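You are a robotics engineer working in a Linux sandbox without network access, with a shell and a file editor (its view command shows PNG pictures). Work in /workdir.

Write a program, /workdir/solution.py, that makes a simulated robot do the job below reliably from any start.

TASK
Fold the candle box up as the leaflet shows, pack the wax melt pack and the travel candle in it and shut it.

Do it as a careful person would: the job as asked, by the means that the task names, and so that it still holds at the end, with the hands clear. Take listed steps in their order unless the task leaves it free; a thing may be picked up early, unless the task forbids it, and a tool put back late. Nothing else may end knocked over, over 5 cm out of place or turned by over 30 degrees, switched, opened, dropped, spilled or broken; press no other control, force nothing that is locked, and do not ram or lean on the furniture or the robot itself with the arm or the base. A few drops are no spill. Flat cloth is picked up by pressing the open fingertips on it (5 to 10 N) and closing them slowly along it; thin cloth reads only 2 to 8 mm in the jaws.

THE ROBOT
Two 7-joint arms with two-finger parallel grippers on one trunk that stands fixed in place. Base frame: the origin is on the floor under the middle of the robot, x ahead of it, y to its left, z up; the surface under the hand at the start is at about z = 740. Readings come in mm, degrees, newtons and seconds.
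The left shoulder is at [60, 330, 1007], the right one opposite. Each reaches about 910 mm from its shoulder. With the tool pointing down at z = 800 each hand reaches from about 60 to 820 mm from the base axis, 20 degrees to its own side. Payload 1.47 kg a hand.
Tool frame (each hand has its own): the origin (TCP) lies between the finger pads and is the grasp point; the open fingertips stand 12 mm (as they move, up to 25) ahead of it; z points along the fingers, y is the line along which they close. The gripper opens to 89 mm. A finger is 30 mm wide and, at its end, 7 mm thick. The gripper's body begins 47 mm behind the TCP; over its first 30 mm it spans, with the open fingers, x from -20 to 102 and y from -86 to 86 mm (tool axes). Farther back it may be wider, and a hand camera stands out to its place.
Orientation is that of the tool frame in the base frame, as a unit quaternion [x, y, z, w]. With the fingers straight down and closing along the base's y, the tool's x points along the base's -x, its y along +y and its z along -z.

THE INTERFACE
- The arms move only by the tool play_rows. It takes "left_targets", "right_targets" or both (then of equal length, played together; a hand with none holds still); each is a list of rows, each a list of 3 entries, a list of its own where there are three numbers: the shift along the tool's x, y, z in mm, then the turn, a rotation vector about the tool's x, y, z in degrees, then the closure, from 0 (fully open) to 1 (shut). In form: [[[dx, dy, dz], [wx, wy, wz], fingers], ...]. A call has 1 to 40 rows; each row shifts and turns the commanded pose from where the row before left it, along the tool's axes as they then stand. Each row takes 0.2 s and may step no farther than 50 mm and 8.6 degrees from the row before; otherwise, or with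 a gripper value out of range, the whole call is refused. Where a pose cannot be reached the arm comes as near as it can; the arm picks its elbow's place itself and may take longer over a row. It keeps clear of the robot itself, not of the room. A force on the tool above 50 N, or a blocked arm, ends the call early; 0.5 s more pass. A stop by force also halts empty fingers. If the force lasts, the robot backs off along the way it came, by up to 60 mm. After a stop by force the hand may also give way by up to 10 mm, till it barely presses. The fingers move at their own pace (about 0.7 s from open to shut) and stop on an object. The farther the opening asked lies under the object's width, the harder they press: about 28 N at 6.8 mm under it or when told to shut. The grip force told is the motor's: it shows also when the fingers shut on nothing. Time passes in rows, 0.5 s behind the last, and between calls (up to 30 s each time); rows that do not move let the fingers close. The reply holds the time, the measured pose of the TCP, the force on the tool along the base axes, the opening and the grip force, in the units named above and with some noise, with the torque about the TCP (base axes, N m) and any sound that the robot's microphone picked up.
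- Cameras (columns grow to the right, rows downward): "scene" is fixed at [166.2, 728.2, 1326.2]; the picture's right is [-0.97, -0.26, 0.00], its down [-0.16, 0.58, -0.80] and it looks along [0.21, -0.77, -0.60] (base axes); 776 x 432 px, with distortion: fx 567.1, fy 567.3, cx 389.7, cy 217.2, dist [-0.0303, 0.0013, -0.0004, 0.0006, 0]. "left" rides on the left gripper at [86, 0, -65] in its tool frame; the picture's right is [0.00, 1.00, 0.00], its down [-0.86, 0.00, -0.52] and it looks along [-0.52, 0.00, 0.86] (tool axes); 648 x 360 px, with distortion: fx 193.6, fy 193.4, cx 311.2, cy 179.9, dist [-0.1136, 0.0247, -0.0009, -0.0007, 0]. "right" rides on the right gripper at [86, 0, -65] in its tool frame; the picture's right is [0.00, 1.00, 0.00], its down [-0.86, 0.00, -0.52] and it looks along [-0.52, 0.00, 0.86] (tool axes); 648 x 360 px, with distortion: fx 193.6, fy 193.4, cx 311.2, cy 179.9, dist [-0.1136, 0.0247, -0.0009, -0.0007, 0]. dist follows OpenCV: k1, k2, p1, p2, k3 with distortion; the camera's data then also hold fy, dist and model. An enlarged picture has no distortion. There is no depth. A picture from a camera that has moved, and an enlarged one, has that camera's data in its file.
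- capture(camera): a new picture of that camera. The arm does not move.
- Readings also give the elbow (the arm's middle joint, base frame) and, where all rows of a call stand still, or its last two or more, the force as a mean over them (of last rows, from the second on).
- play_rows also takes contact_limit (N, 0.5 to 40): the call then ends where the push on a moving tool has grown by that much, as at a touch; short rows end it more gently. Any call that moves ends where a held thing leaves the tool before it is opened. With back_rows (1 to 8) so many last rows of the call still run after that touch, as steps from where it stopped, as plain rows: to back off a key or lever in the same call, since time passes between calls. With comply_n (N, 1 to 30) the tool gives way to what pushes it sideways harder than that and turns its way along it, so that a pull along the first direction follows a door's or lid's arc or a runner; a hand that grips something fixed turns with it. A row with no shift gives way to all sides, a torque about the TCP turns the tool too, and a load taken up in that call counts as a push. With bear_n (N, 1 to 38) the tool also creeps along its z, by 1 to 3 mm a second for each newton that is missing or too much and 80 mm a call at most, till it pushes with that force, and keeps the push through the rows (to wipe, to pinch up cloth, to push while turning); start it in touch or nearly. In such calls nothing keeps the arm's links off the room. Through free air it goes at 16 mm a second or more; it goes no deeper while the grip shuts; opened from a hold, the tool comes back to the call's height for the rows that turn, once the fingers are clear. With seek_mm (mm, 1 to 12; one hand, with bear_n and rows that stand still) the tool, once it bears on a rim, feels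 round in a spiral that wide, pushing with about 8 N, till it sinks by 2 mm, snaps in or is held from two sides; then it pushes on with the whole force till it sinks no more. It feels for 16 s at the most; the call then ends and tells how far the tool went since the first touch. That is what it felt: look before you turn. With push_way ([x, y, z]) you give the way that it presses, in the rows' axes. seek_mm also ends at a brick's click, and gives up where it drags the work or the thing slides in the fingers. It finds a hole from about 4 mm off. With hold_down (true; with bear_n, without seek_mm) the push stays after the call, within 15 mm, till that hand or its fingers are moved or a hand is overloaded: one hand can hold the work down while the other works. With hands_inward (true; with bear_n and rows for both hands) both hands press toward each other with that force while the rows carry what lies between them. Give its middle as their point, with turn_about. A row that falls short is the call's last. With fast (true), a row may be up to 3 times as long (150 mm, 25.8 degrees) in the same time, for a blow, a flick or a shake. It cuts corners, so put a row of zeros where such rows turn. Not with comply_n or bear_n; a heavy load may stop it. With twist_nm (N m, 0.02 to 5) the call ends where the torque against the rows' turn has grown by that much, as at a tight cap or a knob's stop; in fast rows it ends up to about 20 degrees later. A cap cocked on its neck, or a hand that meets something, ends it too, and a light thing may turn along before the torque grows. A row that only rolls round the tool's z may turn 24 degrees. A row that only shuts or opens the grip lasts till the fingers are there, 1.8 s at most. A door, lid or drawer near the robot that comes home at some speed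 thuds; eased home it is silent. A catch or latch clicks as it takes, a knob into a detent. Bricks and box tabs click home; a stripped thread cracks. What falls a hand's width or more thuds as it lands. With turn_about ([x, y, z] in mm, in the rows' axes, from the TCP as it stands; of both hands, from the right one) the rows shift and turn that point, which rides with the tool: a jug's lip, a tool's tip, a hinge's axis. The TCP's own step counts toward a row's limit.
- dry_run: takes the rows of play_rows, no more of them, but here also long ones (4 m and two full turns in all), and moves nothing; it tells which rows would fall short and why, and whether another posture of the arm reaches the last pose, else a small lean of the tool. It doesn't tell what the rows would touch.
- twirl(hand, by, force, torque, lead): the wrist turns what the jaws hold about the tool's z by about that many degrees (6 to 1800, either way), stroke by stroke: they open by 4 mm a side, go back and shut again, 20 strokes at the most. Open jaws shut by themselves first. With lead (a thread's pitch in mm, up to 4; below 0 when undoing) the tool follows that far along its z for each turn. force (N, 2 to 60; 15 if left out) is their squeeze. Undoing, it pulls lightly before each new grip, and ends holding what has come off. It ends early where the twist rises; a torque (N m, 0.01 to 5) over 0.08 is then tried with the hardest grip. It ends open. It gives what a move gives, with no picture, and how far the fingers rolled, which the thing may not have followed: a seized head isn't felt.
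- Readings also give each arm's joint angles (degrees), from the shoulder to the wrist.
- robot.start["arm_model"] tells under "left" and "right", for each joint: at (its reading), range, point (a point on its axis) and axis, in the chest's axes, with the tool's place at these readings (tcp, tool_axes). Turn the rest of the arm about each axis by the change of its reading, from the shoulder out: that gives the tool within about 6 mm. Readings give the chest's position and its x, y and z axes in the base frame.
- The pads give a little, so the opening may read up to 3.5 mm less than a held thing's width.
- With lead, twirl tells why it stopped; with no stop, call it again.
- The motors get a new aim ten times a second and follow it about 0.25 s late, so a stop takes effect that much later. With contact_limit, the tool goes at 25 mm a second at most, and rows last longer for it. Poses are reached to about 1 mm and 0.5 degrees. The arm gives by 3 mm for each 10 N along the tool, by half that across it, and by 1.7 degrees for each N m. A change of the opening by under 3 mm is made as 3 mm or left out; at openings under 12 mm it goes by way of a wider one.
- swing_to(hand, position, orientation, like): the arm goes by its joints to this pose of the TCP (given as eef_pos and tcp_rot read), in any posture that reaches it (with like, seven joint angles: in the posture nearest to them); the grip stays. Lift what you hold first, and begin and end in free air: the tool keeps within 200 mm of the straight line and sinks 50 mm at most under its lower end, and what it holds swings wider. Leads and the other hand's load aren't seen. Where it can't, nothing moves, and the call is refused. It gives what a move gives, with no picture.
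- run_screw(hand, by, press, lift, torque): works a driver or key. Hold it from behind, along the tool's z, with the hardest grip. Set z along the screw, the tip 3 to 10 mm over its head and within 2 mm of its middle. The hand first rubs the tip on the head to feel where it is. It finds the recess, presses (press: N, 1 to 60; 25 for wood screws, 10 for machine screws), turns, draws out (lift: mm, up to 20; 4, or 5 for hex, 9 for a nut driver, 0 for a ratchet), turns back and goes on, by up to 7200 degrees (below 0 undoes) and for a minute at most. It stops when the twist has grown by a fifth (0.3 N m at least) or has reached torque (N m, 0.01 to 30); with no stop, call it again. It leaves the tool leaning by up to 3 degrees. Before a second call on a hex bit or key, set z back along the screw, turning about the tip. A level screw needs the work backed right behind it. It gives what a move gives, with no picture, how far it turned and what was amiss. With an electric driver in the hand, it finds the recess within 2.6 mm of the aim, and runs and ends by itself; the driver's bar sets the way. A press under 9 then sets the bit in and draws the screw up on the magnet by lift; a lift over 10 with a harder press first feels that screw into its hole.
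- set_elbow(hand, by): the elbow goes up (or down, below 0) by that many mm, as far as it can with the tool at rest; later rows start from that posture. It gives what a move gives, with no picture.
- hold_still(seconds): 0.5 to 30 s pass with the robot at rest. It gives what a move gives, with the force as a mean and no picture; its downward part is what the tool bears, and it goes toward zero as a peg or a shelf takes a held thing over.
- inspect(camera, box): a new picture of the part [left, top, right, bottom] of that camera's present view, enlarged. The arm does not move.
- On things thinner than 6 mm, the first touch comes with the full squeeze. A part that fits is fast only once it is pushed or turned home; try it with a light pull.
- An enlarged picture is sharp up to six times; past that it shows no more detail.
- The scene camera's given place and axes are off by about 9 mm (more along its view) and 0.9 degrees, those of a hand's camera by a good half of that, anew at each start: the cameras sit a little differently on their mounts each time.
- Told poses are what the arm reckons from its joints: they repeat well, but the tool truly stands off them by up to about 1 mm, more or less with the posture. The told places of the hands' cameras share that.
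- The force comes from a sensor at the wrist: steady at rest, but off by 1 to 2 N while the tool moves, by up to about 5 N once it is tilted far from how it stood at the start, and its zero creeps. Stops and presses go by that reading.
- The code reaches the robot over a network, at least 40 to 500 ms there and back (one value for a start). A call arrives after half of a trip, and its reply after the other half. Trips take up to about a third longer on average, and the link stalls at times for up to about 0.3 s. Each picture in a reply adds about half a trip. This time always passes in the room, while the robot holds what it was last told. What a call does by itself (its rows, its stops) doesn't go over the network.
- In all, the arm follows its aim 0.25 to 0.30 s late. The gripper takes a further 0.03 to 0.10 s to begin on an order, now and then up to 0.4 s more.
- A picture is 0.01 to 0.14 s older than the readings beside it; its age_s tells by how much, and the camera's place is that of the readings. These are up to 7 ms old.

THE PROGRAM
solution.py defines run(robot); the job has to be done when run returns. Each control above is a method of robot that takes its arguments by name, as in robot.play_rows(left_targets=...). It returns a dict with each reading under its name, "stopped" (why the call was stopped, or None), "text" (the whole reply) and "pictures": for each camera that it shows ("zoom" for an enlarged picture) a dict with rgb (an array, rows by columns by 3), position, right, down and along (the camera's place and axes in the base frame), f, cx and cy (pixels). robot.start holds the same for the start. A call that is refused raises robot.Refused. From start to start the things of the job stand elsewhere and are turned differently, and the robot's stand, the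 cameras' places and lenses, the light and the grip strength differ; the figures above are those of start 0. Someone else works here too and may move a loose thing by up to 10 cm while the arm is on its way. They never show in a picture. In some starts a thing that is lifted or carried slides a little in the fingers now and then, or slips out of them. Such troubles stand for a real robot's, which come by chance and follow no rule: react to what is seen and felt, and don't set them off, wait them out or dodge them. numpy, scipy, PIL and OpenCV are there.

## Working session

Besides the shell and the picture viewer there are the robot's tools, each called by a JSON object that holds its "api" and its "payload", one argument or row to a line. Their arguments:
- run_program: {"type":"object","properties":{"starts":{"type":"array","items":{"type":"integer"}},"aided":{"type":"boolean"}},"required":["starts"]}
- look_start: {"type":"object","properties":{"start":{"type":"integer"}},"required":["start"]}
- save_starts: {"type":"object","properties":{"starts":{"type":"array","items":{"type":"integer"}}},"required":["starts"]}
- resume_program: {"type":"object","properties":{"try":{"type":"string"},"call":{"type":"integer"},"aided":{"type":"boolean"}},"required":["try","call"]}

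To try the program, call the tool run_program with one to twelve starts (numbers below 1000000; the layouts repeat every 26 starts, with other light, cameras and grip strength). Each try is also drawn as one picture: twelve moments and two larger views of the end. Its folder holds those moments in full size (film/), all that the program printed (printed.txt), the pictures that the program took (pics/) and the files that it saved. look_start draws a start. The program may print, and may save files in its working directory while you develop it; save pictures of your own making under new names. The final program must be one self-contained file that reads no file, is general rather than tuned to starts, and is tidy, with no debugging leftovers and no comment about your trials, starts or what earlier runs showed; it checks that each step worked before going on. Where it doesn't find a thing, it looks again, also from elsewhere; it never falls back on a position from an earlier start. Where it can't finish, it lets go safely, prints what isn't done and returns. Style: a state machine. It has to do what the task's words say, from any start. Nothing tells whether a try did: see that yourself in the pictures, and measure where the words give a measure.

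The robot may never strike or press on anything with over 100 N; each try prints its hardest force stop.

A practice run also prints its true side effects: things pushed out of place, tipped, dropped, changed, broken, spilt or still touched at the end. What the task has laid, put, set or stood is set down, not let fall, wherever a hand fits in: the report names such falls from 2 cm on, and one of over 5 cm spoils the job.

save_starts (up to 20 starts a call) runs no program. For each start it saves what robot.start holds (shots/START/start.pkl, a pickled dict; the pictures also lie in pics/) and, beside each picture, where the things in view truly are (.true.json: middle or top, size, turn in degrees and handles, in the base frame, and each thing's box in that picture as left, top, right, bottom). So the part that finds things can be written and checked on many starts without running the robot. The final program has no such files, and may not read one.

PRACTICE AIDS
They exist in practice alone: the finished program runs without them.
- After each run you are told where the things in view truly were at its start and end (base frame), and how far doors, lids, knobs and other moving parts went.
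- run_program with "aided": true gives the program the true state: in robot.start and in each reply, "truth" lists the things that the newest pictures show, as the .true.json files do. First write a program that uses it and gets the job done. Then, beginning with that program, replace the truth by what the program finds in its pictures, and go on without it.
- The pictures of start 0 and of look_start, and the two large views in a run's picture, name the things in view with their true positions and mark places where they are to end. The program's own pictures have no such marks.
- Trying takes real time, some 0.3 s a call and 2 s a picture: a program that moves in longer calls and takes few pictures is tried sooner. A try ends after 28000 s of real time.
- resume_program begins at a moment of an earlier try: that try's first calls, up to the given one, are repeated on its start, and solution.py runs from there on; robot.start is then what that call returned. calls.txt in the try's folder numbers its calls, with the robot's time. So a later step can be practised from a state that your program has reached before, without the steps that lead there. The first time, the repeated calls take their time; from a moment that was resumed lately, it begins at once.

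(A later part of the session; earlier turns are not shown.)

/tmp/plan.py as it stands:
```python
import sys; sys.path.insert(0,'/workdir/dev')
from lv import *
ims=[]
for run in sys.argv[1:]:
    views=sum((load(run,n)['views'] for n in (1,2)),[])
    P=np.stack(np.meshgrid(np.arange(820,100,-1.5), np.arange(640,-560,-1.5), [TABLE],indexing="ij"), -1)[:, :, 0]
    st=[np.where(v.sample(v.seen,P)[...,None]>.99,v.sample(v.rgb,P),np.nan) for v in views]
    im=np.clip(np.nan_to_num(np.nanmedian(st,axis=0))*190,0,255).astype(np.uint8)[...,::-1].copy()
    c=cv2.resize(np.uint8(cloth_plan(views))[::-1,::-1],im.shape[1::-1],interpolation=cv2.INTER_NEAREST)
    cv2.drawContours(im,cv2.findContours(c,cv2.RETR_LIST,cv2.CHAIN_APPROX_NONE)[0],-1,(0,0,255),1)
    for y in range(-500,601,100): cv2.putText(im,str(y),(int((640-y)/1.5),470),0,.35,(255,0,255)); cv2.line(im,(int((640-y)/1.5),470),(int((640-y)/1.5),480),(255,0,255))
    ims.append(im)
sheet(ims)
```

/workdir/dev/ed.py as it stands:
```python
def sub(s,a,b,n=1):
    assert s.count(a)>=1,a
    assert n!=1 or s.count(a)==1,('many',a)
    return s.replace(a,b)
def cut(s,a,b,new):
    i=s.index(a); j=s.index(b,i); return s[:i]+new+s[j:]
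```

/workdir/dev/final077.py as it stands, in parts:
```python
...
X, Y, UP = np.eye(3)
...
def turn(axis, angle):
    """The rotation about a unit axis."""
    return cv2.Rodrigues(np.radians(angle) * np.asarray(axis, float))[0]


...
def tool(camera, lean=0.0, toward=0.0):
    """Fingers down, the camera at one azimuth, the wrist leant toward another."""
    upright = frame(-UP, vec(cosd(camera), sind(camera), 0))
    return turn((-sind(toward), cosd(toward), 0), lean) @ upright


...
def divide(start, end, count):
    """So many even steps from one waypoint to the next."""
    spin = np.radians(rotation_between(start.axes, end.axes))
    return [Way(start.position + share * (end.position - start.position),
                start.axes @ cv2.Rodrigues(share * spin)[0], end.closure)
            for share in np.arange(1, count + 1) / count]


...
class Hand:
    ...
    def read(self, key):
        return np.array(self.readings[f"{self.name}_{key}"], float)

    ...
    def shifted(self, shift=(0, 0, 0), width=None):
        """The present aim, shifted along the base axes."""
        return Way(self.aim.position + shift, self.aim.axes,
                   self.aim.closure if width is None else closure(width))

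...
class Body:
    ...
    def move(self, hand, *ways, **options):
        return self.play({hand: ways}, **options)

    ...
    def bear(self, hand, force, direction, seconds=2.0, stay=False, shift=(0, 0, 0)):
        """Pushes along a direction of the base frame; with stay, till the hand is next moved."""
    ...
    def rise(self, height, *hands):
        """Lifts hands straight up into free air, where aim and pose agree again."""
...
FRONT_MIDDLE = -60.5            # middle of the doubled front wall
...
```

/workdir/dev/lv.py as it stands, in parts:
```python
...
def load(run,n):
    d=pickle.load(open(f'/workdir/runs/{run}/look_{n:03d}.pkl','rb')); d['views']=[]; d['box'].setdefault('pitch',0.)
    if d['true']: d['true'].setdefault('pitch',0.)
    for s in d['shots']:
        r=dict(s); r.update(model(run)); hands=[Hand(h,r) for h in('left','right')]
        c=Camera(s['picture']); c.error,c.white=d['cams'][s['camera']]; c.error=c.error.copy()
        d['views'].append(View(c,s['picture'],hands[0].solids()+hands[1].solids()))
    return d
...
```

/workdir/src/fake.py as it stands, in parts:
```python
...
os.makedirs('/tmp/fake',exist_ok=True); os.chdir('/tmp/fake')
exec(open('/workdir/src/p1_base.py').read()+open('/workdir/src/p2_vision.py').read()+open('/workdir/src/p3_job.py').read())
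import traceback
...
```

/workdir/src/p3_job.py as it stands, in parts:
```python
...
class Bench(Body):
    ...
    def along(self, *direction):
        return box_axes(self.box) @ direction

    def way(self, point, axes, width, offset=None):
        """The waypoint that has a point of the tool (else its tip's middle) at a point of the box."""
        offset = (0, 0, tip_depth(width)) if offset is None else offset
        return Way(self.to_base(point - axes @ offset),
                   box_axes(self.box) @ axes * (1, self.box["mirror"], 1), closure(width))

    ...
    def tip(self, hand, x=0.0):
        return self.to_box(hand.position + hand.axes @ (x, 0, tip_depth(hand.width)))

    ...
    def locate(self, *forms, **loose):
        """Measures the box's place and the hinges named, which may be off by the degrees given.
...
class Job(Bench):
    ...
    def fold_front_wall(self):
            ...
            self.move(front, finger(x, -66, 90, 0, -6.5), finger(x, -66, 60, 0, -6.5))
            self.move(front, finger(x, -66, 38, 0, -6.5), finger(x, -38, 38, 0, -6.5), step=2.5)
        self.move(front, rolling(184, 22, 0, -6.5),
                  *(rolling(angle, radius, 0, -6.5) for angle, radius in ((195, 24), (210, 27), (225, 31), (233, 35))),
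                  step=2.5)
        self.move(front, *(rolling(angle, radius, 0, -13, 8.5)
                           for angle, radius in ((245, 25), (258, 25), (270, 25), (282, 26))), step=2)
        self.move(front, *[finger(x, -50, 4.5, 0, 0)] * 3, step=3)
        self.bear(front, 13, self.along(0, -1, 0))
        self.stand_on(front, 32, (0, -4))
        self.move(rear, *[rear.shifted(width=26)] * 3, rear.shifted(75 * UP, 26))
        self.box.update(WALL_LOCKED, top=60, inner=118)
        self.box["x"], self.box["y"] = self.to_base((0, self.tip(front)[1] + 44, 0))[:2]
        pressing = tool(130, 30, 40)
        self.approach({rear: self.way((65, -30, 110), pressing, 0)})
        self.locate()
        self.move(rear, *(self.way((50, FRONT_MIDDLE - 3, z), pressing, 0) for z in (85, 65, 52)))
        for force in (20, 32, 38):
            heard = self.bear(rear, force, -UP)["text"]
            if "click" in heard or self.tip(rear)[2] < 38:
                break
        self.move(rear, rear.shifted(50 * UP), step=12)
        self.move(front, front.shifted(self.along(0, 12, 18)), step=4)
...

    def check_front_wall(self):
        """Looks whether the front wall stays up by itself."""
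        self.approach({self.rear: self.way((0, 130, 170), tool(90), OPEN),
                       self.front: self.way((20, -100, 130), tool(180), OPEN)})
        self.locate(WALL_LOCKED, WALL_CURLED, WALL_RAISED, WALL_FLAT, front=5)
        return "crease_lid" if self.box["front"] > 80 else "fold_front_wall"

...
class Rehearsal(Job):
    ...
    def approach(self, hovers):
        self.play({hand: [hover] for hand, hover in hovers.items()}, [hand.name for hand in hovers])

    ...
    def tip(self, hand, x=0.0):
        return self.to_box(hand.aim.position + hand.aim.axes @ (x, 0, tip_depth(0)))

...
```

```bash
cd /workdir; cat src/build.sh src/dev_tail.py dev/exp_at.py dev/some.sh dev/ed.py dev/brief.sh
```

```text
#!/bin/sh
# build.sh final | build.sh "truth=True, stop='x'"
cd /workdir/src
cat p1_base.py p2_vision.py p3_job.py > ../solution.py
if [ "$1" != final ]; then cat dev_tail.py >> ../solution.py; echo "CONFIG = dict($1)" >> ../solution.py; fi
python -m py_compile ../solution.py


# ============================================================================ DEV HARNESS
import pickle, time, os, traceback
np.set_printoptions(precision=1, suppress=True, linewidth=250)
SHORT = {'left side':'LS','right side':'RS','left front ear':'LFE','right front ear':'RFE','left back ear':'LBE','right back ear':'RBE','front wall':'FW','wall top':'WT','inner wall':'IW','back wall':'BW','lid':'LID','left lid wing':'LW','right lid wing':'RW','lid flap':'FL'}
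def hinge_of(name, m):
    near, far = ('right', 'left') if m > 0 else ('left', 'right')
    n = name.replace(near, 'near').replace(far, 'far').replace(' side', '').replace('lid wing', 'wing').replace('lid flap', 'flap')
    return {'front wall': 'front', 'wall top': 'top', 'inner wall': 'inner', 'back wall': 'back'}.get(n, n)
_fit_box = fit_box; FITS = []
def fit_box(*a, **k):
    FITS.append(_fit_box(*a, **k)); return FITS[-1]
class Dev(Job):
    last = property(lambda s: max(FITS, key=lambda f: np.divide(*f.agreement.sum(axis=0) + (0, 30))))
    TRUTH = False; STOP = None
    def __init__(s, robot):
        s.lines = []; s.n = 0; s.truth = {}; s.shown = {}; s.state = '-'; s.t0 = time.time(); s.shots = []; s.nlook = 0
        for t in robot.start.get('truth') or []: s.truth[t['name']] = t
        Job.__init__(s, robot)
    def log(s, *a):
        s.lines.append(re.sub(r'\. ', ' ', re.sub(r'\[ +', '[', re.sub(r' +', ' ', ' '.join(str(x) for x in a)))).replace('.]', ']'))
        open('log.txt', 'w').write('\n'.join(s.lines) + '\n')
    def call(s, control, **k):
        s.n += 1
        q0 = s.readings.get(str(k.get('hand')) + '_joint angles')
        try: r = Job.call(s, control, **k)
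        except Failed as e: s.log('#%d' % s.n, control, 'REFUSED', e); s.n -= 1; raise
        s.cur = {t['name']: t for t in r.get('truth') or []}; s.truth.update(s.cur)
        if control == 'capture':
            s.shots.append({a: b for a, b in s.readings.items() if a not in ('pictures', 'arm_model')} | {'picture': r['pictures'][k['camera']], 'camera': k['camera']})
            return r
        out = []
        for name, v in s.cur.items():
            if 'now' in v and name[11:] in SHORT:
                key = SHORT[name[11:]]
                if abs(v['now'] - s.shown.get(key, 0)) >= 1.5: out.append('%s=%.0f' % (key, v['now'])); s.shown[key] = v['now']
        fs = bs = ''
        for name in ('yellow t-shirt', 'towel', 'box leaflet', 'wax melt pack', 'travel candle'):
            if name in s.cur:
                c = vec(*s.cur[name]['centre'])
                if np.abs(c - s.shown.setdefault('_' + name, c)).max() > 3: out.append('%s%s' % (name[-6:], c.round().astype(int))); s.shown['_' + name] = c
        tee = s.cur.get('yellow t-shirt')
        if tee and 'own_corners' in tee:
            c = np.array(tee['own_corners'], float); c0 = s.shown.setdefault('_c0', c); d = np.linalg.norm(c - c0, axis=1)
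            if np.abs(d - s.shown.setdefault('_cd', d)).max() > 5: out.append('tee%s' % d.round().astype(int)); s.shown['_cd'] = d
        if 'mirror' in s.box:
            b = s.cur.get('candle box')
            if b:
                v = np.r_[s.to_box(vec(*b['centre'])) - (0, 0, 1.3), (b['yaw'] - s.box['yaw'] + 180) % 360 - 180, b['tilt']]
                if np.abs(v).max() > 1.6: bs = 'box%s' % v.round().astype(int)
            for h in (s.front, s.rear):
                if np.linalg.norm(h.force) > 1.5: fs += ' %s%s@%s' % ('F' if h is s.front else 'K', s.push(h), s.tip(h).round().astype(int))
                if 1 < h.width < 12 or (h.width > 12 and h.read('gripper_force') > 3): fs += ' w%.1f' % h.width
        for h in s.hands:
            mg = np.minimum(h.joints - h.chain.low, h.chain.high - h.joints)
            if (mg.min() < 8 or abs(h.joints[5]) < 15) and (h.name + '_targets' in k): fs += ' %sq%s' % (h.name[0], h.joints.round().astype(int))
        extra = [l[:330 if 'short' in l else 130] for l in r['text'].split('\n') if any(w in l for w in ('leant', 'sound', 'heard', 'click', 'short', 'stopped', 'itself'))]
        if any('short' in e for e in extra): extra.append('qL%s qR%s' % (s.left.joints, s.right.joints))
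        h = s.right
        if control != 'hold_still' and ('right_targets' in k or k.get('hand') == 'right'):
            _, _, P, A = h.chain.forward(h.joints); m = -P[3, 1] + 85 * abs(A[3, 1]) + 55 - h.chain.side_room
            if m > 15 or any('leant' in e for e in extra): extra.append('WALL+%.0f %s' % (m, h.joints.round()))
        if control == 'swing_to' and (r['stopped'] or np.abs(vec(*k['like']) - r[k['hand'] + '_joint angles']).max() > 12): extra.append('%s -> %s at %s' % (q0, vec(*k['like']), r[k['hand'] + '_joint angles']))
        who = ''.join('F' if h is s.front else 'K' for h in s.hands if h.name + '_targets' in k or k.get('hand') == h.name)
        what = {'play_rows': 'bear' if 'bear_n' in k else '', 'hold_still': 'wait', 'swing_to': 'swing'}[control]
        line = [f for f in traceback.extract_stack() if f.name in STATES or f.name in ('fold_side', 'fold_ears', 'pack', 'lift_far_edge', 'let_go')]
        s.log('#%d t%.0f' % (s.n, r['t']), 'L%d' % line[-1].lineno if line else '', who + what, fs, ' '.join(out), bs, '; '.join(extra))
        return r
    def true_box(s):
        t = s.truth; c = t.get('candle box')
        if not c: return None
        b = dict(s.box); m = b.get('mirror', 1)
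        for name, v in t.items():
            if 'now' in v and name[11:] in SHORT: b[hinge_of(name[11:], m)] = v['now']
        yaw, o = c['yaw'], vec(*c['centre'][:2]); P, Q = [(0, 0)], [o]
        L = {'left side': (-69, 0), 'right side': (69, 0), 'front wall': (0, -64), 'back wall': (0, 64)}
        if abs(b['back']) < 4 and abs(b['lid']) < 4: L.update({'lid': (0, 103), 'lid flap': (0, 221)})
        for k, p in L.items():
            if 'candle box ' + k in s.fresh: P.append(p); Q.append(s.fresh['candle box ' + k]['pivot'][:2])
        b['rise'] = 0.
        if s.state == 'crease_near_side' and c['tilt'] > 0:
            b['rise'] = float(np.degrees(np.arcsin((c['centre'][2] - 741.3) / 69))); b['near'] = 0.
        P, Q = np.array(P, float), np.array(Q, float); P[:, 0] = m * 69 + (P[:, 0] - m * 69) * cosd(b['rise'])
        if len(P) >= 4:
            H = (P - P.mean(0)).T @ (Q - Q.mean(0)); yaw = np.degrees(np.arctan2(H[0, 1] - H[1, 0], H[0, 0] + H[1, 1]))
        o = Q.mean(0) - turn(UP, yaw)[:2, :2] @ P.mean(0)
        b.update(x=o[0], y=o[1], yaw=yaw); return b
    def look(s, *hands):
        s.shots = []; before = dict(s.box); views = Job.look(s, *hands); s.fresh = {}
        for shot in s.shots: s.fresh.update({t['name']: t for t in shot.get('truth') or []})
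        s.nlook += 1
        pickle.dump(dict(shots=s.shots, state=s.state, box=before, loose=getattr(s, 'loose', None), forms=list(getattr(s, 'forms', ())), true=s.true_box(), truth=s.truth, call=s.n,
                         cams={h.name: (c.error.copy(), c.white) for h, c in s.cameras.items()}), open('look_%03d.pkl' % s.nlook, 'wb'))
        return views
    def compare(s, tag, keys=()):
        t = s.true_box()
        if t is None: return s.log(tag, vec(s.box['x'], s.box['y'], s.box['yaw']), {k: round(s.box[k]) for k in keys})
        d = box_axes(s.box).T @ (s.box['x'] - t['x'], s.box['y'] - t['y'], 0)
        s.log(tag, vec(d[0], d[1], (s.box['yaw'] - t['yaw'] + 180) % 360 - 180), ' '.join('%s %.0f/%.0f' % (k, s.box[k], t[k]) for k in keys))
    def locate(s, *forms, **loose):
        s.loose = loose; s.forms = forms; FITS.clear()
        if not s.TRUTH:
            try: views = Job.locate(s, *forms, **loose)
            except Failed: s.log('  loc%d %.2f' % (s.nlook, np.divide(*s.last.agreement.sum(0)))); raise
            finally: s.loose = None
            s.compare('  loc%d %.2f' % (s.nlook, np.divide(*s.last.agreement.sum(0))), [*loose, *(k for k in ('near wing', 'flap', 'inner') if forms and k in forms[0])]); return views
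        prior = dict(s.box); s.step_back, keep = (lambda: (_ for _ in ()).throw(Failed('unsure'))), s.step_back
        got = []; s.look = lambda *h: got.append(Dev.look(s, *h)) or got[-1]
        try: Job.locate(s, *forms, **loose); s.compare('  shadow%d' % s.nlook, loose)
        except Failed: s.log('  shadow%d unsure' % s.nlook)
        del s.look, s.step_back; s.loose = None
        t = s.true_box(); s.box = prior; s.box.update({k: t[k] for k in ('x', 'y', 'yaw', *loose, *(forms[0] if forms else ()))})
        return got[-1]
    def calibrate(s, views):
        ok = Job.calibrate(s, views); s.compare('calib %s' % ok); s.log(*(c.error for c in s.cameras.values()))
        tp = pickle.load(open('/workdir/dev/trueposes.pkl', 'rb')); s.layout = min(range(26), key=lambda n: np.linalg.norm(np.subtract(tp[n][0][:2], (s.box['x'], s.box['y']))) + abs((tp[n][1] - s.box['yaw'] + 180) % 360 - 180)); s.log('layout', s.layout); return ok
    def seek(s, item, *hands):
        Job.seek(s, item, *hands); p = s.places[item.name]; t = s.truth.get(item.name)
        if t: s.log('  seek', item.name, vec(p['x'] - t['centre'][0], p['y'] - t['centre'][1], (p['yaw'] - t['yaw'] + 90) % 180 - 90))
    def save(s):
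        pickle.dump(dict(box=s.box, items=s.places, packed=s.packed, edge=s.edge, snag=s.snag, cloths=s.cloths, region=s.region, room=s.right.chain.side_room, model={k: s.robot.start.get(k) for k in ('arm_model',)},
                         cams={h.name: (c.error, c.white) for h, c in s.cameras.items()}, joints={h.name: h.joints for h in s.hands}, aims={h.name: tuple(h.aim) for h in s.hands}, state=s.state, n=s.n, truth=s.truth, shown=s.shown), open('state_%03d.pkl' % s.n, 'wb'))
    def restore(s, d):
        s.box, s.edge, s.cloths, s.region, s.right.chain.side_room, s.n = d['box'], d['edge'], d.get('cloths') or (d['middle'] - 262, d['middle'] + 262), d['region'], d['room'], d['n']
        s.box.setdefault('pitch', 0.); s.snag = d.get('snag')
        s.places, s.packed = d['items'], d.get('packed', {'pack_candle': [WAX.name], 'tuck_wings': [WAX.name, CANDLE.name]}.get(d['state'], []))
        s.front, s.rear = s.hands[::s.box['mirror']]; s.truth = d['truth'] | s.truth; s.shown = d['shown']; s.saved = d['cams']
        if not CONFIG.get('foreign'):
            for h in s.hands: h.aim = Way(*d['aims'][h.name])
    def view(s, hand, picture):
        if hand not in s.cameras and hasattr(s, 'saved'):
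            c = s.cameras[hand] = Camera(picture); c.error, c.white = s.saved[hand.name]
        return Job.view(s, hand, picture)
STATES = [k for k, f in vars(Job).items() if callable(f) and f.__code__.co_argcount == 1 and k not in ('run', 'packing_step', 'free_place', 'in_the_way')]
def wrap(name):
    def f(s):
        if s.STOP == name: s.log('STOP'); s.state = name; s.save(); return 'done'
        s.state = name; s.log('==', name, '#%d t%.0f real%.0f' % (s.n, s.readings['t'], time.time() - s.t0), '' if s.snag is None else s.snag); s.save()
        fault = CONFIG.get('inject', {}).get(getattr(s, 'layout', None))
        if fault == 'flap_out' and name == 'tuck_flap' and not hasattr(s, 'faulted'):
            s.faulted = True; at = lambda z: s.way((0, -33, z), tool(180), 0); s.script = []
            s.move(s.front, at(130), at(95)); s.move(s.front, at(52), step=4); s.wait(5); s.rise(130, s.front); return 'check_lid'
        try: return getattr(Job, name)(s)
        except Failed as e: s.log('FAILED', e); raise
    return f
for _k in STATES: setattr(Dev, _k, wrap(_k))
def run(robot):
    Dev.TRUTH, Dev.STOP, Dev.TRIES = CONFIG.get('truth', False), CONFIG.get('stop'), CONFIG.get('tries', 3)
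    state = 'survey'
    if 'resume' in CONFIG:
        d = pickle.load(open(CONFIG['resume'], 'rb')); robot.start.update(d['model']); state = CONFIG.get('state', d['state'])
    s = Dev(robot); s.log('wall clock', time.strftime('%H:%M:%S', time.gmtime()))
    if 'resume' in CONFIG: s.restore(d)
    try: s.run(state)
    except Exception: s.log(traceback.format_exc()); raise
    finally: s.log('end real%.0f' % (time.time() - s.t0), time.strftime('%H:%M:%S', time.gmtime()), 'edge', s.edge, s.cloths, {k: round(v) for k, v in s.shown.items() if k[0] != '_'})

def begin(robot, **box):
    """A job in the middle of an unaided try, its box from the truth."""
    d = pickle.load(open(sorted(__import__('glob').glob('/workdir/runs/075_start196/state_*.pkl'))[5], 'rb')); robot.start.update(d['model'])
    s = Dev(robot); s.box.update(mirror=1, x=0., y=0., yaw=180.); s.script = []; s.state = 'x'
    s.edge, s.cloths, s.region, s.right.chain.side_room = d['edge'], d['cloths'], d['region'], 420
    s.shots = []; s.fresh = {}
    for c in ('left', 'right', 'scene'):
        r = robot.capture(camera=c); s.fresh.update({t['name']: t for t in r['truth']})
    s.truth.update(s.fresh); s.box = s.true_box(); s.log({k: round(float(v), 1) for k, v in s.box.items()})
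    return s
def fine(s, tag=''):
    s.fresh = {}
    for c in ('left', 'right'):
        r = s.robot.capture(camera=c); s.fresh.update({t['name']: t for t in r['truth']})
    s.truth.update(s.fresh); b = s.true_box(); keep = s.box; s.box = b
    s.log('  *', tag, {k: round(float(b[k]), 1) for k in ('front', 'top', 'inner', 'near', 'far', 'near front ear', 'far front ear')}, 'F', s.tip(s.front).round(1), 'K', s.tip(s.rear).round(1), 'tilt', s.truth['candle box']['tilt']); s.box = keep
# some.sh N... : fake runs in two halves, costs printed
cd /workdir; export OMP_NUM_THREADS=1 C=1; rm -f /tmp/fake/rec*.pkl
A=$(echo "$@" | tr ' ' '\n' | awk 'NR%2'); B=$(echo "$@" | tr ' ' '\n' | awk 'NR%2==0')
python src/fake.py $A > /tmp/f1.txt 2>&1 & python src/fake.py $B > /tmp/f2.txt 2>&1; wait; cat /tmp/f1.txt /tmp/f2.txt | grep -v "folded, packed\|^room" | sort -n; python dev/rep.py | cut -c1-300
def sub(s,a,b,n=1):
    assert s.count(a)>=1,a
    assert n!=1 or s.count(a)==1,('many',a)
    return s.replace(a,b)
def cut(s,a,b,new):
    i=s.index(a); j=s.index(b,i); return s[:i]+new+s[j:]
# brief.sh RUN : states, failures, ends
for d in /workdir/runs/$1_*; do echo "$(basename $d): $(grep -E '^==|FAILED|^end|Error|wall clock' $d/log.txt | sed -E 's/^== //; s/ t[0-9]+ real[0-9]+//; s/^end (real[0-9]+).*/\1/; s/fold_//; s/crease_/c_/; s/_side//' | tr '\n' ' ' | cut -c1-${2:-900})"; done
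```

```bash
cd /workdir; for d in runs/075_* runs/069_*; do echo "$(basename $d): $(awk '/== fold_front_wall/{f=1} /== check_front_wall/{f=0} f' $d/log.txt | grep -E 'Kbear' | sed -E 's/^#[0-9]+ t[0-9]+ L[0-9]+ Kbear F\[[^]]*\]@(\[[^]]*\]) K\[[^]]* ([-0-9.]+)\]@\[[-0-9]+ [-0-9]+ ([0-9]+)\]/|\2@\3/; s/box\[[^]]*\]//; s/sound[^:]*://' | cut -c1-60 | tr '\n' ' ')"; done; cat runs/081*/log.txt | cut -c1-220
```

```text
075_start166: |-7.8@46 rq[-80 -29 147 128 33 0 88] IW=118 WT=61  |-19.4@44 rq[-81 -29 148 128 33 -1 88] IW=107 WT=72  |-30.3@43 rq[-81 -30 149 128 34 -2 87] IW=95 FW=89 WT=85 LS= 
075_start167: |-8.6@46 rq[-87 -22 147 138 0 -5 114] IW=118  |-19.2@45 rq[-87 -22 147 138 0 -6 114] IW=112 WT=67  |-31.8@43 rq[-88 -22 148 139 0 -7 114] IW=95 FW=89 WT=86 LS= 
075_start174: |-7.4@46 rq[55 23 5 124 -67 11 170]  |-21.2@45 rq[56 23 4 123 -68 10 172] IW=114 WT=65  |-31.5@43 rq[57 24 2 123 -70 10 174] IW=96 FW=89 WT=84 LS=88 
075_start176: |-7.2@46 lq[-88 -17 153 144 33 -8 82]  |-19.4@45 lq[-91 -17 155 144 32 -10 82] IW=112 WT=66  #168 t375 L1437 Kbear F[0.4 -3.2 -31.1]@[-36 -43 2] K[-9.1 - 
075_start178: |-7.9@47 rq[40 25 18 122 -73 14 171] WT=61  |-19.9@46 rq[41 25 18 122 -75 14 172] IW=114 WT=65  |-30.8@44 rq[42 25 17 122 -77 14 174] IW=98 WT=83 LS=88 hear 
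075_start180: |-8.1@46 rq[63 26 -9 122 -47 4 149] IW=118 WT=61   |-19.2@43 rq[64 27 -11 122 -48 3 150] IW=99 WT=81  heard: cl 
075_start182: |-9.1@45 rq[-65 -27 138 134 16 0 112] IW=118 WT=61   |-19.3@45 rq[-66 -27 138 134 16 -1 112] IW=114 WT=66   |-32.3@43 rq[-66 -28 139 134 16 -2 112] IW=96 FW=89 WT=84 LS 
075_start183: |-8.8@46 rq[-74 -30 143 129 36 1 88] IW=118 WT=60  |-18.4@43 rq[-75 -30 144 129 37 0 88] IW=101 WT=78 RS=88  |-31.6@43 rq[-76 -30 146 129 37 -1 88] IW=95 FW=89 WT=85 LS= 
075_start188: #161 t366 L1437 Kbear F[0.5 -4 -31.3]@[-35 -42 3] K[-2.9 -0. #162 t369 L1437 Kbear F[0.4 -3.5 -31.7]@[-35 -42 3] K[-7.1 - |-30.8@43 IW=97 FW=89 WT=83 LS=88 heard: click, click 
075_start191: |-8.3@45 WT=62  |-20.3@45 IW=113 WT=66  |-31.8@43 IW=97 FW=89 WT=83 LS=88 heard: click, click 
075_start196: |-7.9@46 rq[-75 -32 143 125 45 3 79] IW=117   |-19.3@45 rq[-76 -32 144 125 46 2 79] IW=114 WT=66   |-30.9@43 rq[-76 -32 145 125 46 1 78] IW=98 WT=82 LS=88  hea 
075_start199: #167 t387 L1437 Kbear F[1.1 -3.6 -32 ]@[-33 -46 2] K[-0.2 0. |-20.3@45 rq[70 26 -16 124 -35 1 140] IW=113 WT=66   |-31.8@43 rq[71 27 -18 124 -35 -1 141] IW=95 FW=89 WT=85 LS= 
069_start52: |-7.2@46 rq[-57 -33 133 130 50 4 85]  |-19.8@45 rq[-57 -33 133 130 51 4 84] IW=114 WT=65  |-33.2@43 rq[-58 -33 135 130 52 3 84] IW=97 FW=89 WT=83 LS=8 
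069_start53: |-8.3@46 rq[-75 -30 144 128 36 1 88]  |-20.1@45 rq[-75 -30 145 129 37 0 87] IW=114 WT=66 RS=88  |-31.5@43 rq[-76 -30 146 129 37 -1 87] IW=99 WT=82 heard: cl 
069_start54: 
069_start56: 
069_start59: |-6.6@46 rq[96 24 -33 132 -20 0 137]   |-19.6@45 rq[97 25 -33 132 -20 -1 137] IW=115 WT=64   |-33.4@43 rq[97 25 -34 132 -19 -1 137] IW=99 WT=81  heard: c 
069_start60: |-8.8@46 rq[-86 -10 141 156 7 -13 99]  |-19.4@44 rq[-88 -11 143 156 6 -14 100] IW=107 WT=72  |-31.5@43 IW=94 FW=89 WT=85 LS=89 heard: click, click 
069_start62: |-8.3@46 rq[-76 -31 144 126 37 2 87] IW=118   |-19.9@45 rq[-76 -31 144 126 37 2 87] IW=114 WT=65   |-31.4@43 rq[-77 -31 145 126 38 1 87] IW=98 WT=82 LS=88  hea 
069_start63: #167 t343 L1411 Kbear F[1.5 -3.5 -30.6]@[-34 -43 3] K[-3 -1. |-19.6@45 rq[-57 -38 124 129 84 13 47] IW=115 WT=64  |-32.4@43 rq[-57 -39 124 128 86 12 46] IW=99 WT=81 heard: cl 
069_start64: |-9.5@46 rq[-69 -30 140 130 37 2 90] IW=117 WT=62   |-19.3@45 rq[-70 -30 141 130 38 1 90] IW=110 WT=69   #189 t378 L1411 Kbear F[-0.4 -1.9 -32.4]@[-36 -46 3] K[-7.4  
069_start65: |-7.6@46 rq[96 25 -33 132 -15 0 131] IW=118 WT=62   |-19.6@45 rq[97 25 -33 132 -14 -1 131] IW=115 WT=65   |-31.4@43 rq[97 26 -33 132 -14 -2 132] IW=99 WT=81  heard: c 
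069_start72: |-7.7@45   |-19.8@45 IW=113 WT=66   |-32.5@43 IW=98 FW=89 WT=82 RS=88  heard: click, click 
069_start77: 
{'front': 89.5, 'top': 70.6, 'inner': 106.3, 'back': -0.0, 'lid': 0.0, 'flap': 0.0, 'near': 88.5, 'near front ear': 89.5, 'near back ear': 82.0, 'near wing': 0.0, 'far': 87.8, 'far front ear': 89.5, 'far back ear': 81.4,
#1 t374 K F[-0.5 -2 -33.9]@[-34 -41 2] rq[-70 -29 141 130 35 2 91] LFE=90 IW=107 FW=90 WT=70 RFE=90 LS=88 RS=88 LBE=81 RBE=82 
 * {'front': 89.6, 'top': 69.8, 'inner': 107.0, 'near': 88.0, 'far': 87.8, 'near front ear': 89.5, 'far front ear': 89.5} F [-34.5 -41.3 2.3] K [50.4 -61.5 48.6] tilt 0
#2 t376 Fbear F[1.5 -1.7 -30.5]@[-35 -42 2] IW=112 WT=68 
 * {'front': 90.0, 'top': 68.2, 'inner': 111.8, 'near': 87.7, 'far': 87.7, 'near front ear': 89.5, 'far front ear': 89.5} F [-34.6 -42.2 2.3] K [50.1 -61.4 48.7] tilt 0
#3 t379 Fbear F[2.7 -4.1 -31.8]@[-36 -41 3] 
 * {'front': 89.9, 'top': 67.9, 'inner': 111.2, 'near': 87.7, 'far': 87.7, 'near front ear': 89.5, 'far front ear': 89.5} F [-35.7 -41.1 2.5] K [50.1 -61.1 48.8] tilt 0
#4 t382 Kbear F[2.7 -3.7 -32.1]@[-36 -42 2] K[-1.7 -2.9 -7.9]@[50 -62 45] rq[-71 -30 142 130 35 1 91] 
 * {'front': 89.9, 'top': 68.4, 'inner': 110.6, 'near': 87.7, 'far': 87.7, 'near front ear': 89.5, 'far front ear': 89.5} F [-35.7 -40.9 2.4] K [49.8 -61.1 45 ] tilt 0
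#5 t386 Kbear F[3 -3 -31.1]@[-36 -42 2] K[-6 -8.6 -21.4]@[50 -62 45] rq[-72 -30 143 130 36 0 90] IW=109 WT=70 
 * {'front': 89.7, 'top': 70.9, 'inner': 108.3, 'near': 87.8, 'far': 87.8, 'near front ear': 89.4, 'far front ear': 89.4} F [-35.7 -41.1 2.4] K [50 -61.4 44.5] tilt 0
#6 t389 Kbear F[1.9 -1.3 -32.3]@[-36 -42 2] K[-8.8 -11.3 -33.5]@[49 -63 43] rq[-73 -30 144 130 36 -1 90] IW=94 WT=86 heard: click, click
 * {'front': 89.3, 'top': 86.1, 'inner': 94.1, 'near': 88.6, 'far': 88.6, 'near front ear': 89.5, 'far front ear': 89.5} F [-35.3 -41.3 2.3] K [49.4 -61.8 42.6] tilt 0
```

```bash
cd /workdir; python - <<'E'
exec(open('/workdir/dev/ed.py').read())
p='src/p3_job.py'; s=open(p).read()
s=sub(s,'''        self.bear(front, 13, self.along(0, -1, 0))
''','''        self.bear(front, 13, self.along(0, -1, 0), 4.4)
''')
s=cut(s,'''        pressing = tool(130, 30, 40)
''','''    def check_front_wall''','''        self.press_tabs_home()
        self.move(front, front.shifted(self.along(0, 12, 18)), step=4)
        self.rise(130, front, rear)
        return "check_front_wall"

    def press_tabs_home(self):
        """Presses the wall's top till the tabs click; a twist of the finger inside brings them nearer the slots."""
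        front, rear = self.front, self.rear

        def at(height, x=50, y=FRONT_MIDDLE - 3):
            return self.way((x, y, height), tool(130, 30, 40), 0)
        self.approach({rear: at(110, 65, -30)})
        self.locate()
        self.move(rear, at(85), at(65))
        for twist in (0, 13, -26):
            if twist:
                twisted = front.aim._replace(axes=turn(UP, twist * self.box["mirror"]) @ front.aim.axes)
                self.move(front, *divide(front.aim, twisted, 8), bear_n=32, push_way=[0, 0, 1], hold_down=True)
            self.move(rear, at(52))
            for force in (20, 32, 38):
                clicked = "click" in self.bear(rear, force, -UP)["text"]
                if clicked or self.tip(rear)[2] < 38:
                    break
            self.move(rear, rear.shifted(25 * UP), step=12)
            if clicked:
                break
        self.move(rear, rear.shifted(25 * UP))

''')
open(p,'w').write(s)
p='src/dev_tail.py'; s=open(p).read()
s=sub(s,"'free_place', 'in_the_way')]","'free_place', 'in_the_way', 'press_tabs_home', 'unpacked')]")
s=sub(s,"'lift_far_edge', 'let_go')]","'lift_far_edge', 'let_go', 'press_tabs_home')]")
open(p,'w').write(s)
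E
grep -n "flap_hangs_out\|^STATES" src/dev_tail.py; cat dev/plan.py; ls runs | tail -40 | tr '\n' ' '
```

```text
135:STATES = [k for k, f in vars(Job).items() if callable(f) and f.__code__.co_argcount == 1 and k not in ('run', 'packing_step', 'free_place', 'in_the_way', 'press_tabs_home', 'unpacked')]
"plan.py RUN_startS:LOOK:cam ... : box-frame plan views of the lid end"
import sys,pickle,cv2,numpy as np
exec(open('/workdir/src/p1_base.py').read()+open('/workdir/src/p2_vision.py').read())
tiles=[]
for a in sys.argv[1:]:
    run,k,cam=a.split(':'); d=pickle.load(open(f'/workdir/runs/{run}/look_{int(k):03d}.pkl','rb'))
    s=[s for s in d['shots'] if s['camera']==cam][0]; p=s['picture']; b=d['true']; b['mirror']=-1 if cosd(b['yaw'])>0 else 1
    c=Camera(p)
    last=pickle.load(open(sorted(__import__('glob').glob(f'/workdir/runs/{run}/look_*.pkl'))[-1],'rb'))
    c.error,c.white=last['cams'][cam]
    v=View(c,p,[])
    X_,Y_=np.meshgrid(np.arange(-130,130,.5),np.arange(330,110,-.5))
    P=vec(b['x'],b['y'],TABLE)+np.stack([X_,Y_,0*X_+3],-1)@box_axes(b).T
    im=v.sample(v.rgb.astype(np.float32),P)
    im=np.clip(im*(215/np.percentile(im,95)),0,255).astype(np.uint8)
    px=lambda x,y:(int((x+130)*2),int((330-y)*2))
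    for q in (((-64.4,110),(-64.4,221)),((64.4,110),(64.4,221)),((-64.4,221),(64.4,221))): cv2.line(im,px(*q[0]),px(*q[1]),(0,0,255),1)
    for t in d['truth'].get('yellow t-shirt',{}).get('own_corners',[]):
        x,y,_=box_axes(b).T@(vec(*t)-vec(b['x'],b['y'],TABLE)); cv2.circle(im,px(x,y),4,(255,0,0),1)
    cv2.putText(im,a,(5,14),0,.45,(255,0,0),1); tiles.append(im)
while len(tiles)%3: tiles.append(0*tiles[0])
cv2.imwrite('/tmp/sheet.png',np.vstack([np.hstack(tiles[i:i+3]) for i in range(0,len(tiles),3)])[...,::-1])
073_start167 073_start174 074_start167 075_start166 075_start167 075_start174 075_start176 075_start178 075_start180 075_start182 075_start183 075_start188 075_start191 075_start196 075_start199 076_start103 076_start106 076_start108 076_start129 076_start54 076_start56 076_start77 076_start80 076_start82 077_start213 077_start214 077_start215 077_start216 077_start217 077_start218 077_start219 077_start220 077_start221 077_start222 077_start223 077_start224 078_start221 079_start221 080_start221 081_start221 
```

```bash
cd /workdir; ls runs/076_start54 runs/076_start56 runs/076_start77 | tr '\n' ' ' | cut -c1-1500; echo; python dev/plan.py 076_start54:3:right 076_start56:3:right 076_start77:3:right 076_start54:3:left 076_start56:3:left 076_start77:3:left; cat runs/076_start54/log.txt | cut -c1-200 | head -60
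```

```text
runs/076_start54: calls.txt film film.png log.txt look_001.pkl look_002.pkl look_003.pkl look_004.pkl pics printed.txt solution.py state_000.pkl state_008.pkl x_out_left.png x_out_right.png x_up_left.png x_up_right.png  runs/076_start56: calls.txt film film.png log.txt look_001.pkl look_002.pkl look_003.pkl look_004.pkl look_005.pkl look_006.pkl pics printed.txt solution.py state_000.pkl state_008.pkl  runs/076_start77: calls.txt film film.png log.txt look_001.pkl look_002.pkl look_003.pkl look_004.pkl look_005.pkl look_006.pkl pics printed.txt solution.py state_000.pkl state_008.pkl 

wall clock 23:59:57
== survey #0 t0 real0 
#1 t6 L1134 K 
#2 t12 L1134 F 
#5 t16 L1134 K 
#6 t20 L1134 F 
calib True [0.3 1.7 0.1] 
[3.3 0.3 14.5 -0.2 0.2 0.6] [-0.9 1.5 -9.4 0 0.4 0.6]
layout 2
== crease_near_side #8 t20 real31 [383 258 740]
START 54 variant 0
#9 t27 K box[1 -2 1 0 0] 
#10 t29 Kswing box[1 -2 1 0 0] 
#11 t31 K box[1 -2 1 0 0] 
#12 t34 F box[1 -2 1 0 0] 
 loc3 0.88 [-1.1 1.2 0.3] 
 c start [-36.7 216.4 0 ] [-13 232 1] [-35 198 1] L [-36 216 120]
#15 t38 K 
#16 t40 K K[-0.4 0.3 -3.2]@[-37 216 12] FL=2 -shirt[390 333 764] box[1 -1 2 0 1] stopped in row 10 (left hand): the force on the tool changed by as much as was asked; the commanded pose now lies on th
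#17 t44 K K[0.5 -0.3 -7.3]@[-37 216 11] w9.7 tee[2 10 1 0] box[3 0 2 -1 1] 
#18 t46 K w9.7 box[3 -1 3 0 1] 
 c pinched [-26 231 7] [-37 201 3] L [-36 216 21]
#19 t48 F w9.7 box[3 -1 4 -1 2] 
#20 t50 Fbear F[-2.4 1.2 -7.4]@[78 165 5] w9.2 LW=2 box[3 -1 3 -1 2] 
#21 t53 Fbear F[-7.8 6.7 -23.9]@[77 166 4] w9.2 box[2 0 2 -1 1] 
 loc4 0.66 [-0.7 2.3 -0.4] 
#24 t57 K F[-6.7 5.5 -22.9]@[79 163 4] K[-1.3 0.7 0.6]@[-73 225 24] w9.2 -shirt[404 345 765] tee[9 38 9 2] box[0 -3 2 0 1] 
 c 15 [-46 239 1] [-39 200 1] L [-73 225 24]
#25 t60 K F[-3.6 2.8 -21.6]@[77 164 4] K[-2.7 2.6 2.5]@[-98 238 43] w9.2 LW=6 LID=3 BW=-2 LS=3 -shirt[415 354 768] tee[19 71 28 2] box[-6 1 12 2 7] 
 c 45 [-75 248 18] [-54 211 7] L [-98 238 43]
#26 t62 Kbear F[-3.1 3.4 -23.3]@[76 164 4] K[-3.7 3.2 2.4]@[-101 241 43] w9.2 tee[20 76 31 2] box[-7 2 12 2 7] 
 c a60 [-79 249 21] [-59 209 6] L [-101 241 43]
#27 t65 Kbear F[-1.3 2 -22.2]@[76 165 4] K[-4 2.6 2.6]@[-105 242 45] w9.7 LW=8 LBE=2 box[-11 4 14 4 8] 
 c a60 [-82 250 24] [-57 215 9] L [-105 242 45]
#28 t67 Kbear F[-2.4 3 -23.9]@[76 165 4] K[-6.1 1.5 2.7]@[-111 233 44] w9.7 -shirt[424 353 769] tee[27 81 33 3] box[-11 4 14 4 8] 
 c a72 [-85 246 23] [-57 216 8] L [-111 233 44]
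#29 t70 Kbear F[-1.9 2.6 -23.8]@[75 165 4] K[-6.7 -0.5 3.1]@[-115 221 44] w9.7 -shirt[428 349 769] box[-10 4 14 3 8] 
 c a86 [-89 238 17] [-59 216 8] L [-115 221 44]
#30 t72 Kbear F[-1.2 1.6 -23.3]@[75 165 4] K[-6.7 -1.1 3.2]@[-115 221 44] w9.7 tee[33 83 34 5] box[-10 3 15 3 8] 
 c a86 [-90 237 17] [-59 216 9] L [-115 221 44]
#31 t75 Kbear F[-0.7 1.6 -23.4]@[75 165 4] K[-5.8 3 2.7]@[-113 236 45] w9.7 -shirt[427 354 768] box[-10 4 14 3 8] 
 c a68 [-93 247 16] [-60 217 9] L [-113 236 45]
#32 t78 Kbear F[0.9 0 -22.2]@[74 166 4] K[-3.4 3.7 1.9]@[-105 251 45] w9.2 -shirt[423 360 767] tee[28 88 37 6] box[-16 7 14 5 8] 
 c a50 [-92 257 14] [-59 221 8] L [-105 251 45]
#33 t80 Kbear F[1.5 -0.2 -22.7]@[73 166 4] K[-1.8 4.5 2.1]@[-93 265 44] w9.2 -shirt[417 367 767] tee[19 90 40 9] box[-20 9 14 6 8] 
 c a32 [-88 269 13] [-59 225 7] L [-93 265 44]
#34 t83 Kbear F[2.6 -1.5 -23.4]@[73 167 4] K[-0.7 4.5 1.9]@[-79 274 45] w9.2 -shirt[410 372 767] tee[8 84 41 14] box[-22 12 14 7 8] 
 c a15 [-79 275 16] [-58 227 7] L [-79 274 45]
#35 t85 Kbear F[3.8 -2.6 -22.8]@[72 167 4] K[-0.7 4.8 1.8]@[-78 279 44] w9.2 box[-27 14 14 8 8] 
 c a15 [-77 278 16] [-57 232 8] L [-78 279 44]
#36 t88 Kbear F[3.9 -2.6 -22.8]@[72 167 4] K[-4.7 4.4 2.3]@[-102 267 43] w9.2 -shirt[415 373 766] box[-27 14 14 8 8] 
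 c a40 [-84 271 17] [-57 232 8] L [-102 267 43]
#37 t90 Kbear F[3.5 -2.5 -23 ]@[72 167 4] K[-7.6 1.7 2.7]@[-117 244 43] w9.7 -shirt[424 366 767] tee[20 89 44 16] box[-27 14 14 8 8] 
 c a65 [-91 258 21] [-57 232 9] L [-117 244 43]
#38 t93 Kbear F[3.3 -0.3 -23.4]@[71 166 4] K[-6.4 -1.3 2.7]@[-121 221 44] w9.7 LS=5 -shirt[434 352 768] tee[34 90 42 17] box[-19 8 15 5 9] 
 c a88 [-96 240 21] [-63 223 10] L [-121 221 44]
#39 t95 Kbear F[3.4 0 -23.4]@[71 166 4] K[-6.4 -1.9 3.3]@[-122 218 44] w9.7 box[-18 6 15 4 9] 
 c a88 [-97 237 21] [-64 221 10] L [-122 218 44]
#40 t98 Kbear F[3.5 -0.1 -23.4]@[71 166 4] K[-4.9 3.5 2.4]@[-116 245 45] w9.7 -shirt[433 358 766] box[-18 6 14 4 8] 
 c a60 [-95 253 19] [-64 221 9] L [-116 245 45]
```

View /tmp/sheet.png

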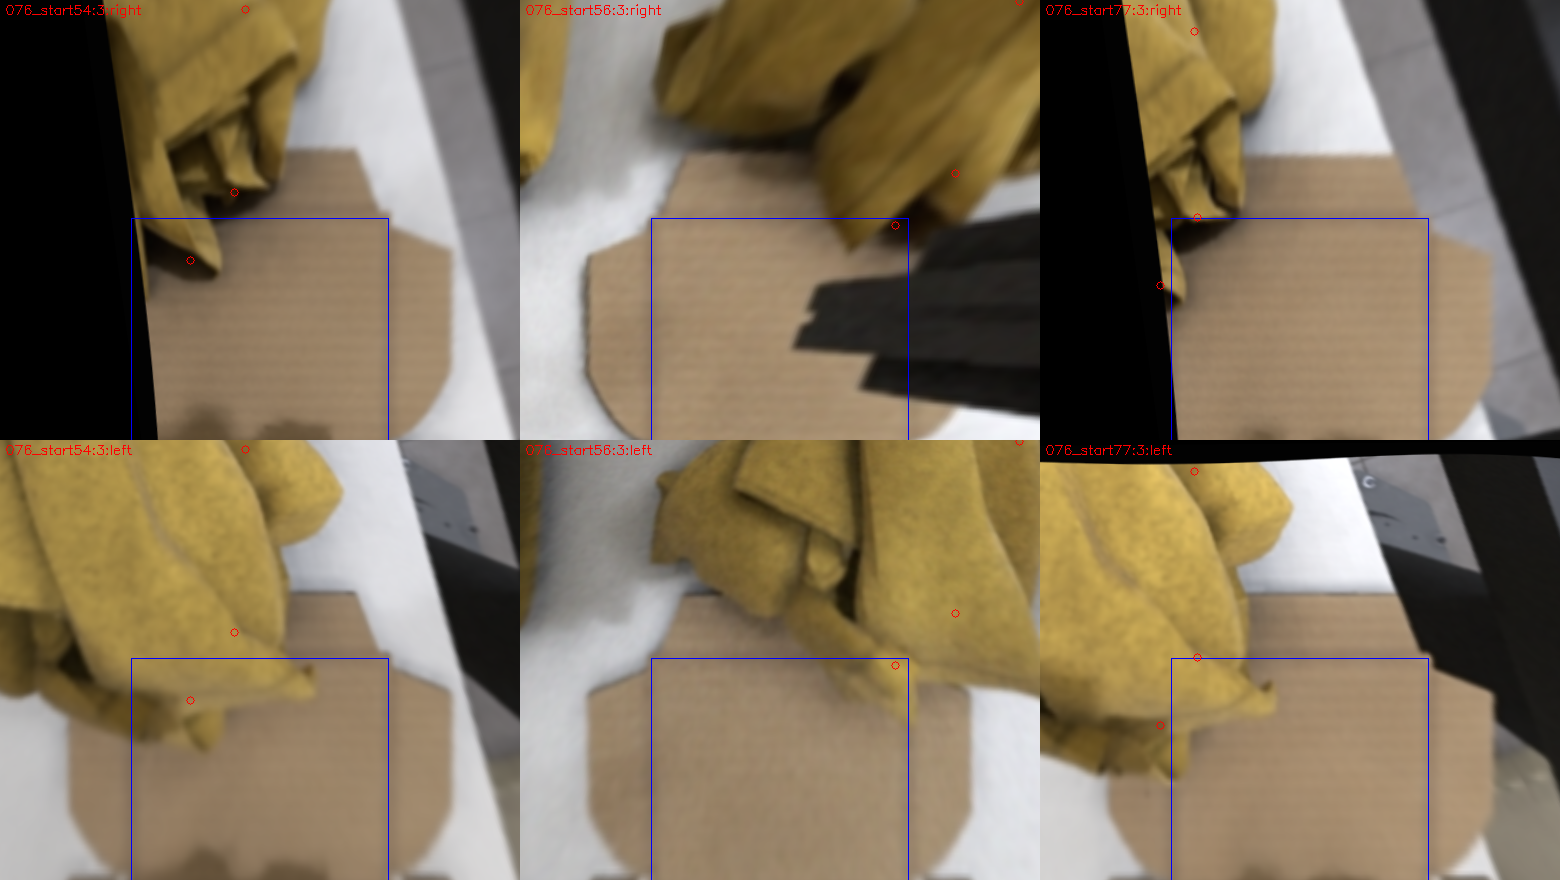

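```bash
cd /workdir; sed -n 1,30p dev/exp_fan.py | cut -c1-260; python - <<'E'
import json,pickle
print(list(json.load(open('/workdir/dev/startkeys.json')).keys()))
d=pickle.load(open('/workdir/runs/076_start54/state_008.pkl','rb'))
for k in ('candle box','candle box lid','candle box lid flap','yellow t-shirt','candle box left lid wing'): print(k,d['truth'][k])
tp=pickle.load(open('/workdir/dev/trueposes.pkl','rb'))
for n in (2,4,25): print(n,tp[n])
E
```

```text
import json
def start_number(s):
    p = s.robot.start['pictures']; key = np.concatenate([np.array(p[c]['rgb']).mean((0, 1)) for c in ('left', 'right', 'scene')])
    m = json.load(open('/workdir/dev/startkeys.json')); return int(min(m, key=lambda n: np.abs(m[n] - key).sum()))
def corners(s, tag=''):
    t = getattr(s, 'truth', {}).get('yellow t-shirt')
    if t and 'own_corners' in t and not isinstance(s, Rehearsal): s.log('    c', tag, *[s.to_box(vec(*c)).round().astype(int) for c in t['own_corners'][1:3]], 'L', s.tip(s.left).round().astype(int))
def snap(s, name):
    if isinstance(s, Rehearsal) or not hasattr(s, 'log'): return
    for h in s.hands:
        r = s.call('capture', camera=h.name); cv2.imwrite(f'x_{name}_{h.name}.png', np.array(r['pictures'][h.name]['rgb']).astype(np.uint8)[..., ::-1])
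def fan(s):
    real = hasattr(s, 'log') and not isinstance(s, Rehearsal)
    v = (start_number(s) // 26 - 2) % 3 if real else 0
    if real: s.log('START', start_number(s), 'variant', v)
    pull, high = ((7, 45), (11, 45), (7, 22))[v]
    left, right = s.hands; caught = s.to_box(s.snag); side = np.sign(caught[0]); notch = vec(side * 62, 217, 0)
    def over_cloth(height, width, spot=None): return s.way((caught if spot is None else spot) + height * UP, tool(90, 12, 90), width)
    holding = tool(180, 25, -90); spot = (-side * 79, 165)
    s.approach({left: over_cloth(120, 60), right: s.way((spot[0], 120, 110), holding, 0)})
    s.locate(); caught = s.to_box(s.snag); corners(s, 'start %s' % caught)
    s.move(left, over_cloth(45, 60)); s.move(left, over_cloth(5, 60), contact_limit=6, step=4)
    height = s.tip(left)[2]
    s.move(left, *(over_cloth(height - sink, width) for sink, width in enumerate(np.linspace(48, 0, 4))))
    s.move(left, over_cloth(height + 10, 0), step=2); corners(s, 'pinched')
    s.hold(right, spot, holding, 24)
    def outward(angle): return vec(side * sind(angle), cosd(angle), 0)
    for reach in (15, 45):
        s.move(left, over_cloth(min(high, 10 + reach), 0, notch + reach * outward(60)), step=6); corners(s, reach)
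['54', '80', '106', '132', '56', '82', '108', '134', '77', '103', '129', '155']
candle box {'name': 'candle box', 'centre': [404.0, 38.0, 742.0], 'size': [138.0, 128.0, 3.0], 'yaw': 15.0, 'tilt': 0, 'foot_top_z': [740.0, 743.0]}
candle box lid {'name': 'candle box lid', 'centre': [362.0, 195.0, 743.0], 'moves': 'turns', 'axis': [0.97, 0.26, 0.0], 'pivot': [377.0, 138.0, 742.0], 'now': 0.2, 'shut_open': [90.0, 0.0]}
candle box lid flap {'name': 'candle box lid flap', 'centre': [343.0, 266.0, 744.0], 'handles': [[341.0, 274.0, 744.0]], 'moves': 'turns', 'axis': [0.97, 0.26, 0.0], 'pivot': [347.0, 252.0, 744.0], 'now': -0.0, 'shut_open': [90.0, 0.0]}
yellow t-shirt {'name': 'yellow t-shirt', 'centre': [390.0, 336.0, 768.0], 'corners': [[299.0, 414.0, 753.0], [374.0, 226.0, 751.0], [506.0, 288.0, 747.0], [395.0, 436.0, 777.0]], 'top_z': 813.0, 'own_corners': [[327.0, 354.0, 742.0], [356.0, 267.0, 741.0], [386.0, 240.0, 741.0], [346.0, 418.0, 741.0]], 'lies_open': 0.21, 'neck': [490.0, 315.0, 742.0]}
candle box left lid wing {'name': 'candle box left lid wing', 'centre': [285.0, 177.0, 743.0], 'handles': [[275.0, 183.0, 743.0]], 'moves': 'turns', 'axis': [-0.26, 0.97, 0.01], 'pivot': [300.0, 178.0, 743.0], 'now': -0.0, 'shut_open': [90.0, 0.0]}
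2 (array([404.19275326,  38.22434299, 740.        ]), np.float64(15.008574548952646))
4 (array([485.42715927, 121.0994    , 740.        ]), np.float64(-1.9037776021121782))
25 (array([381.05022751,  40.339646  , 740.        ]), np.float64(19.183883392965914))
```

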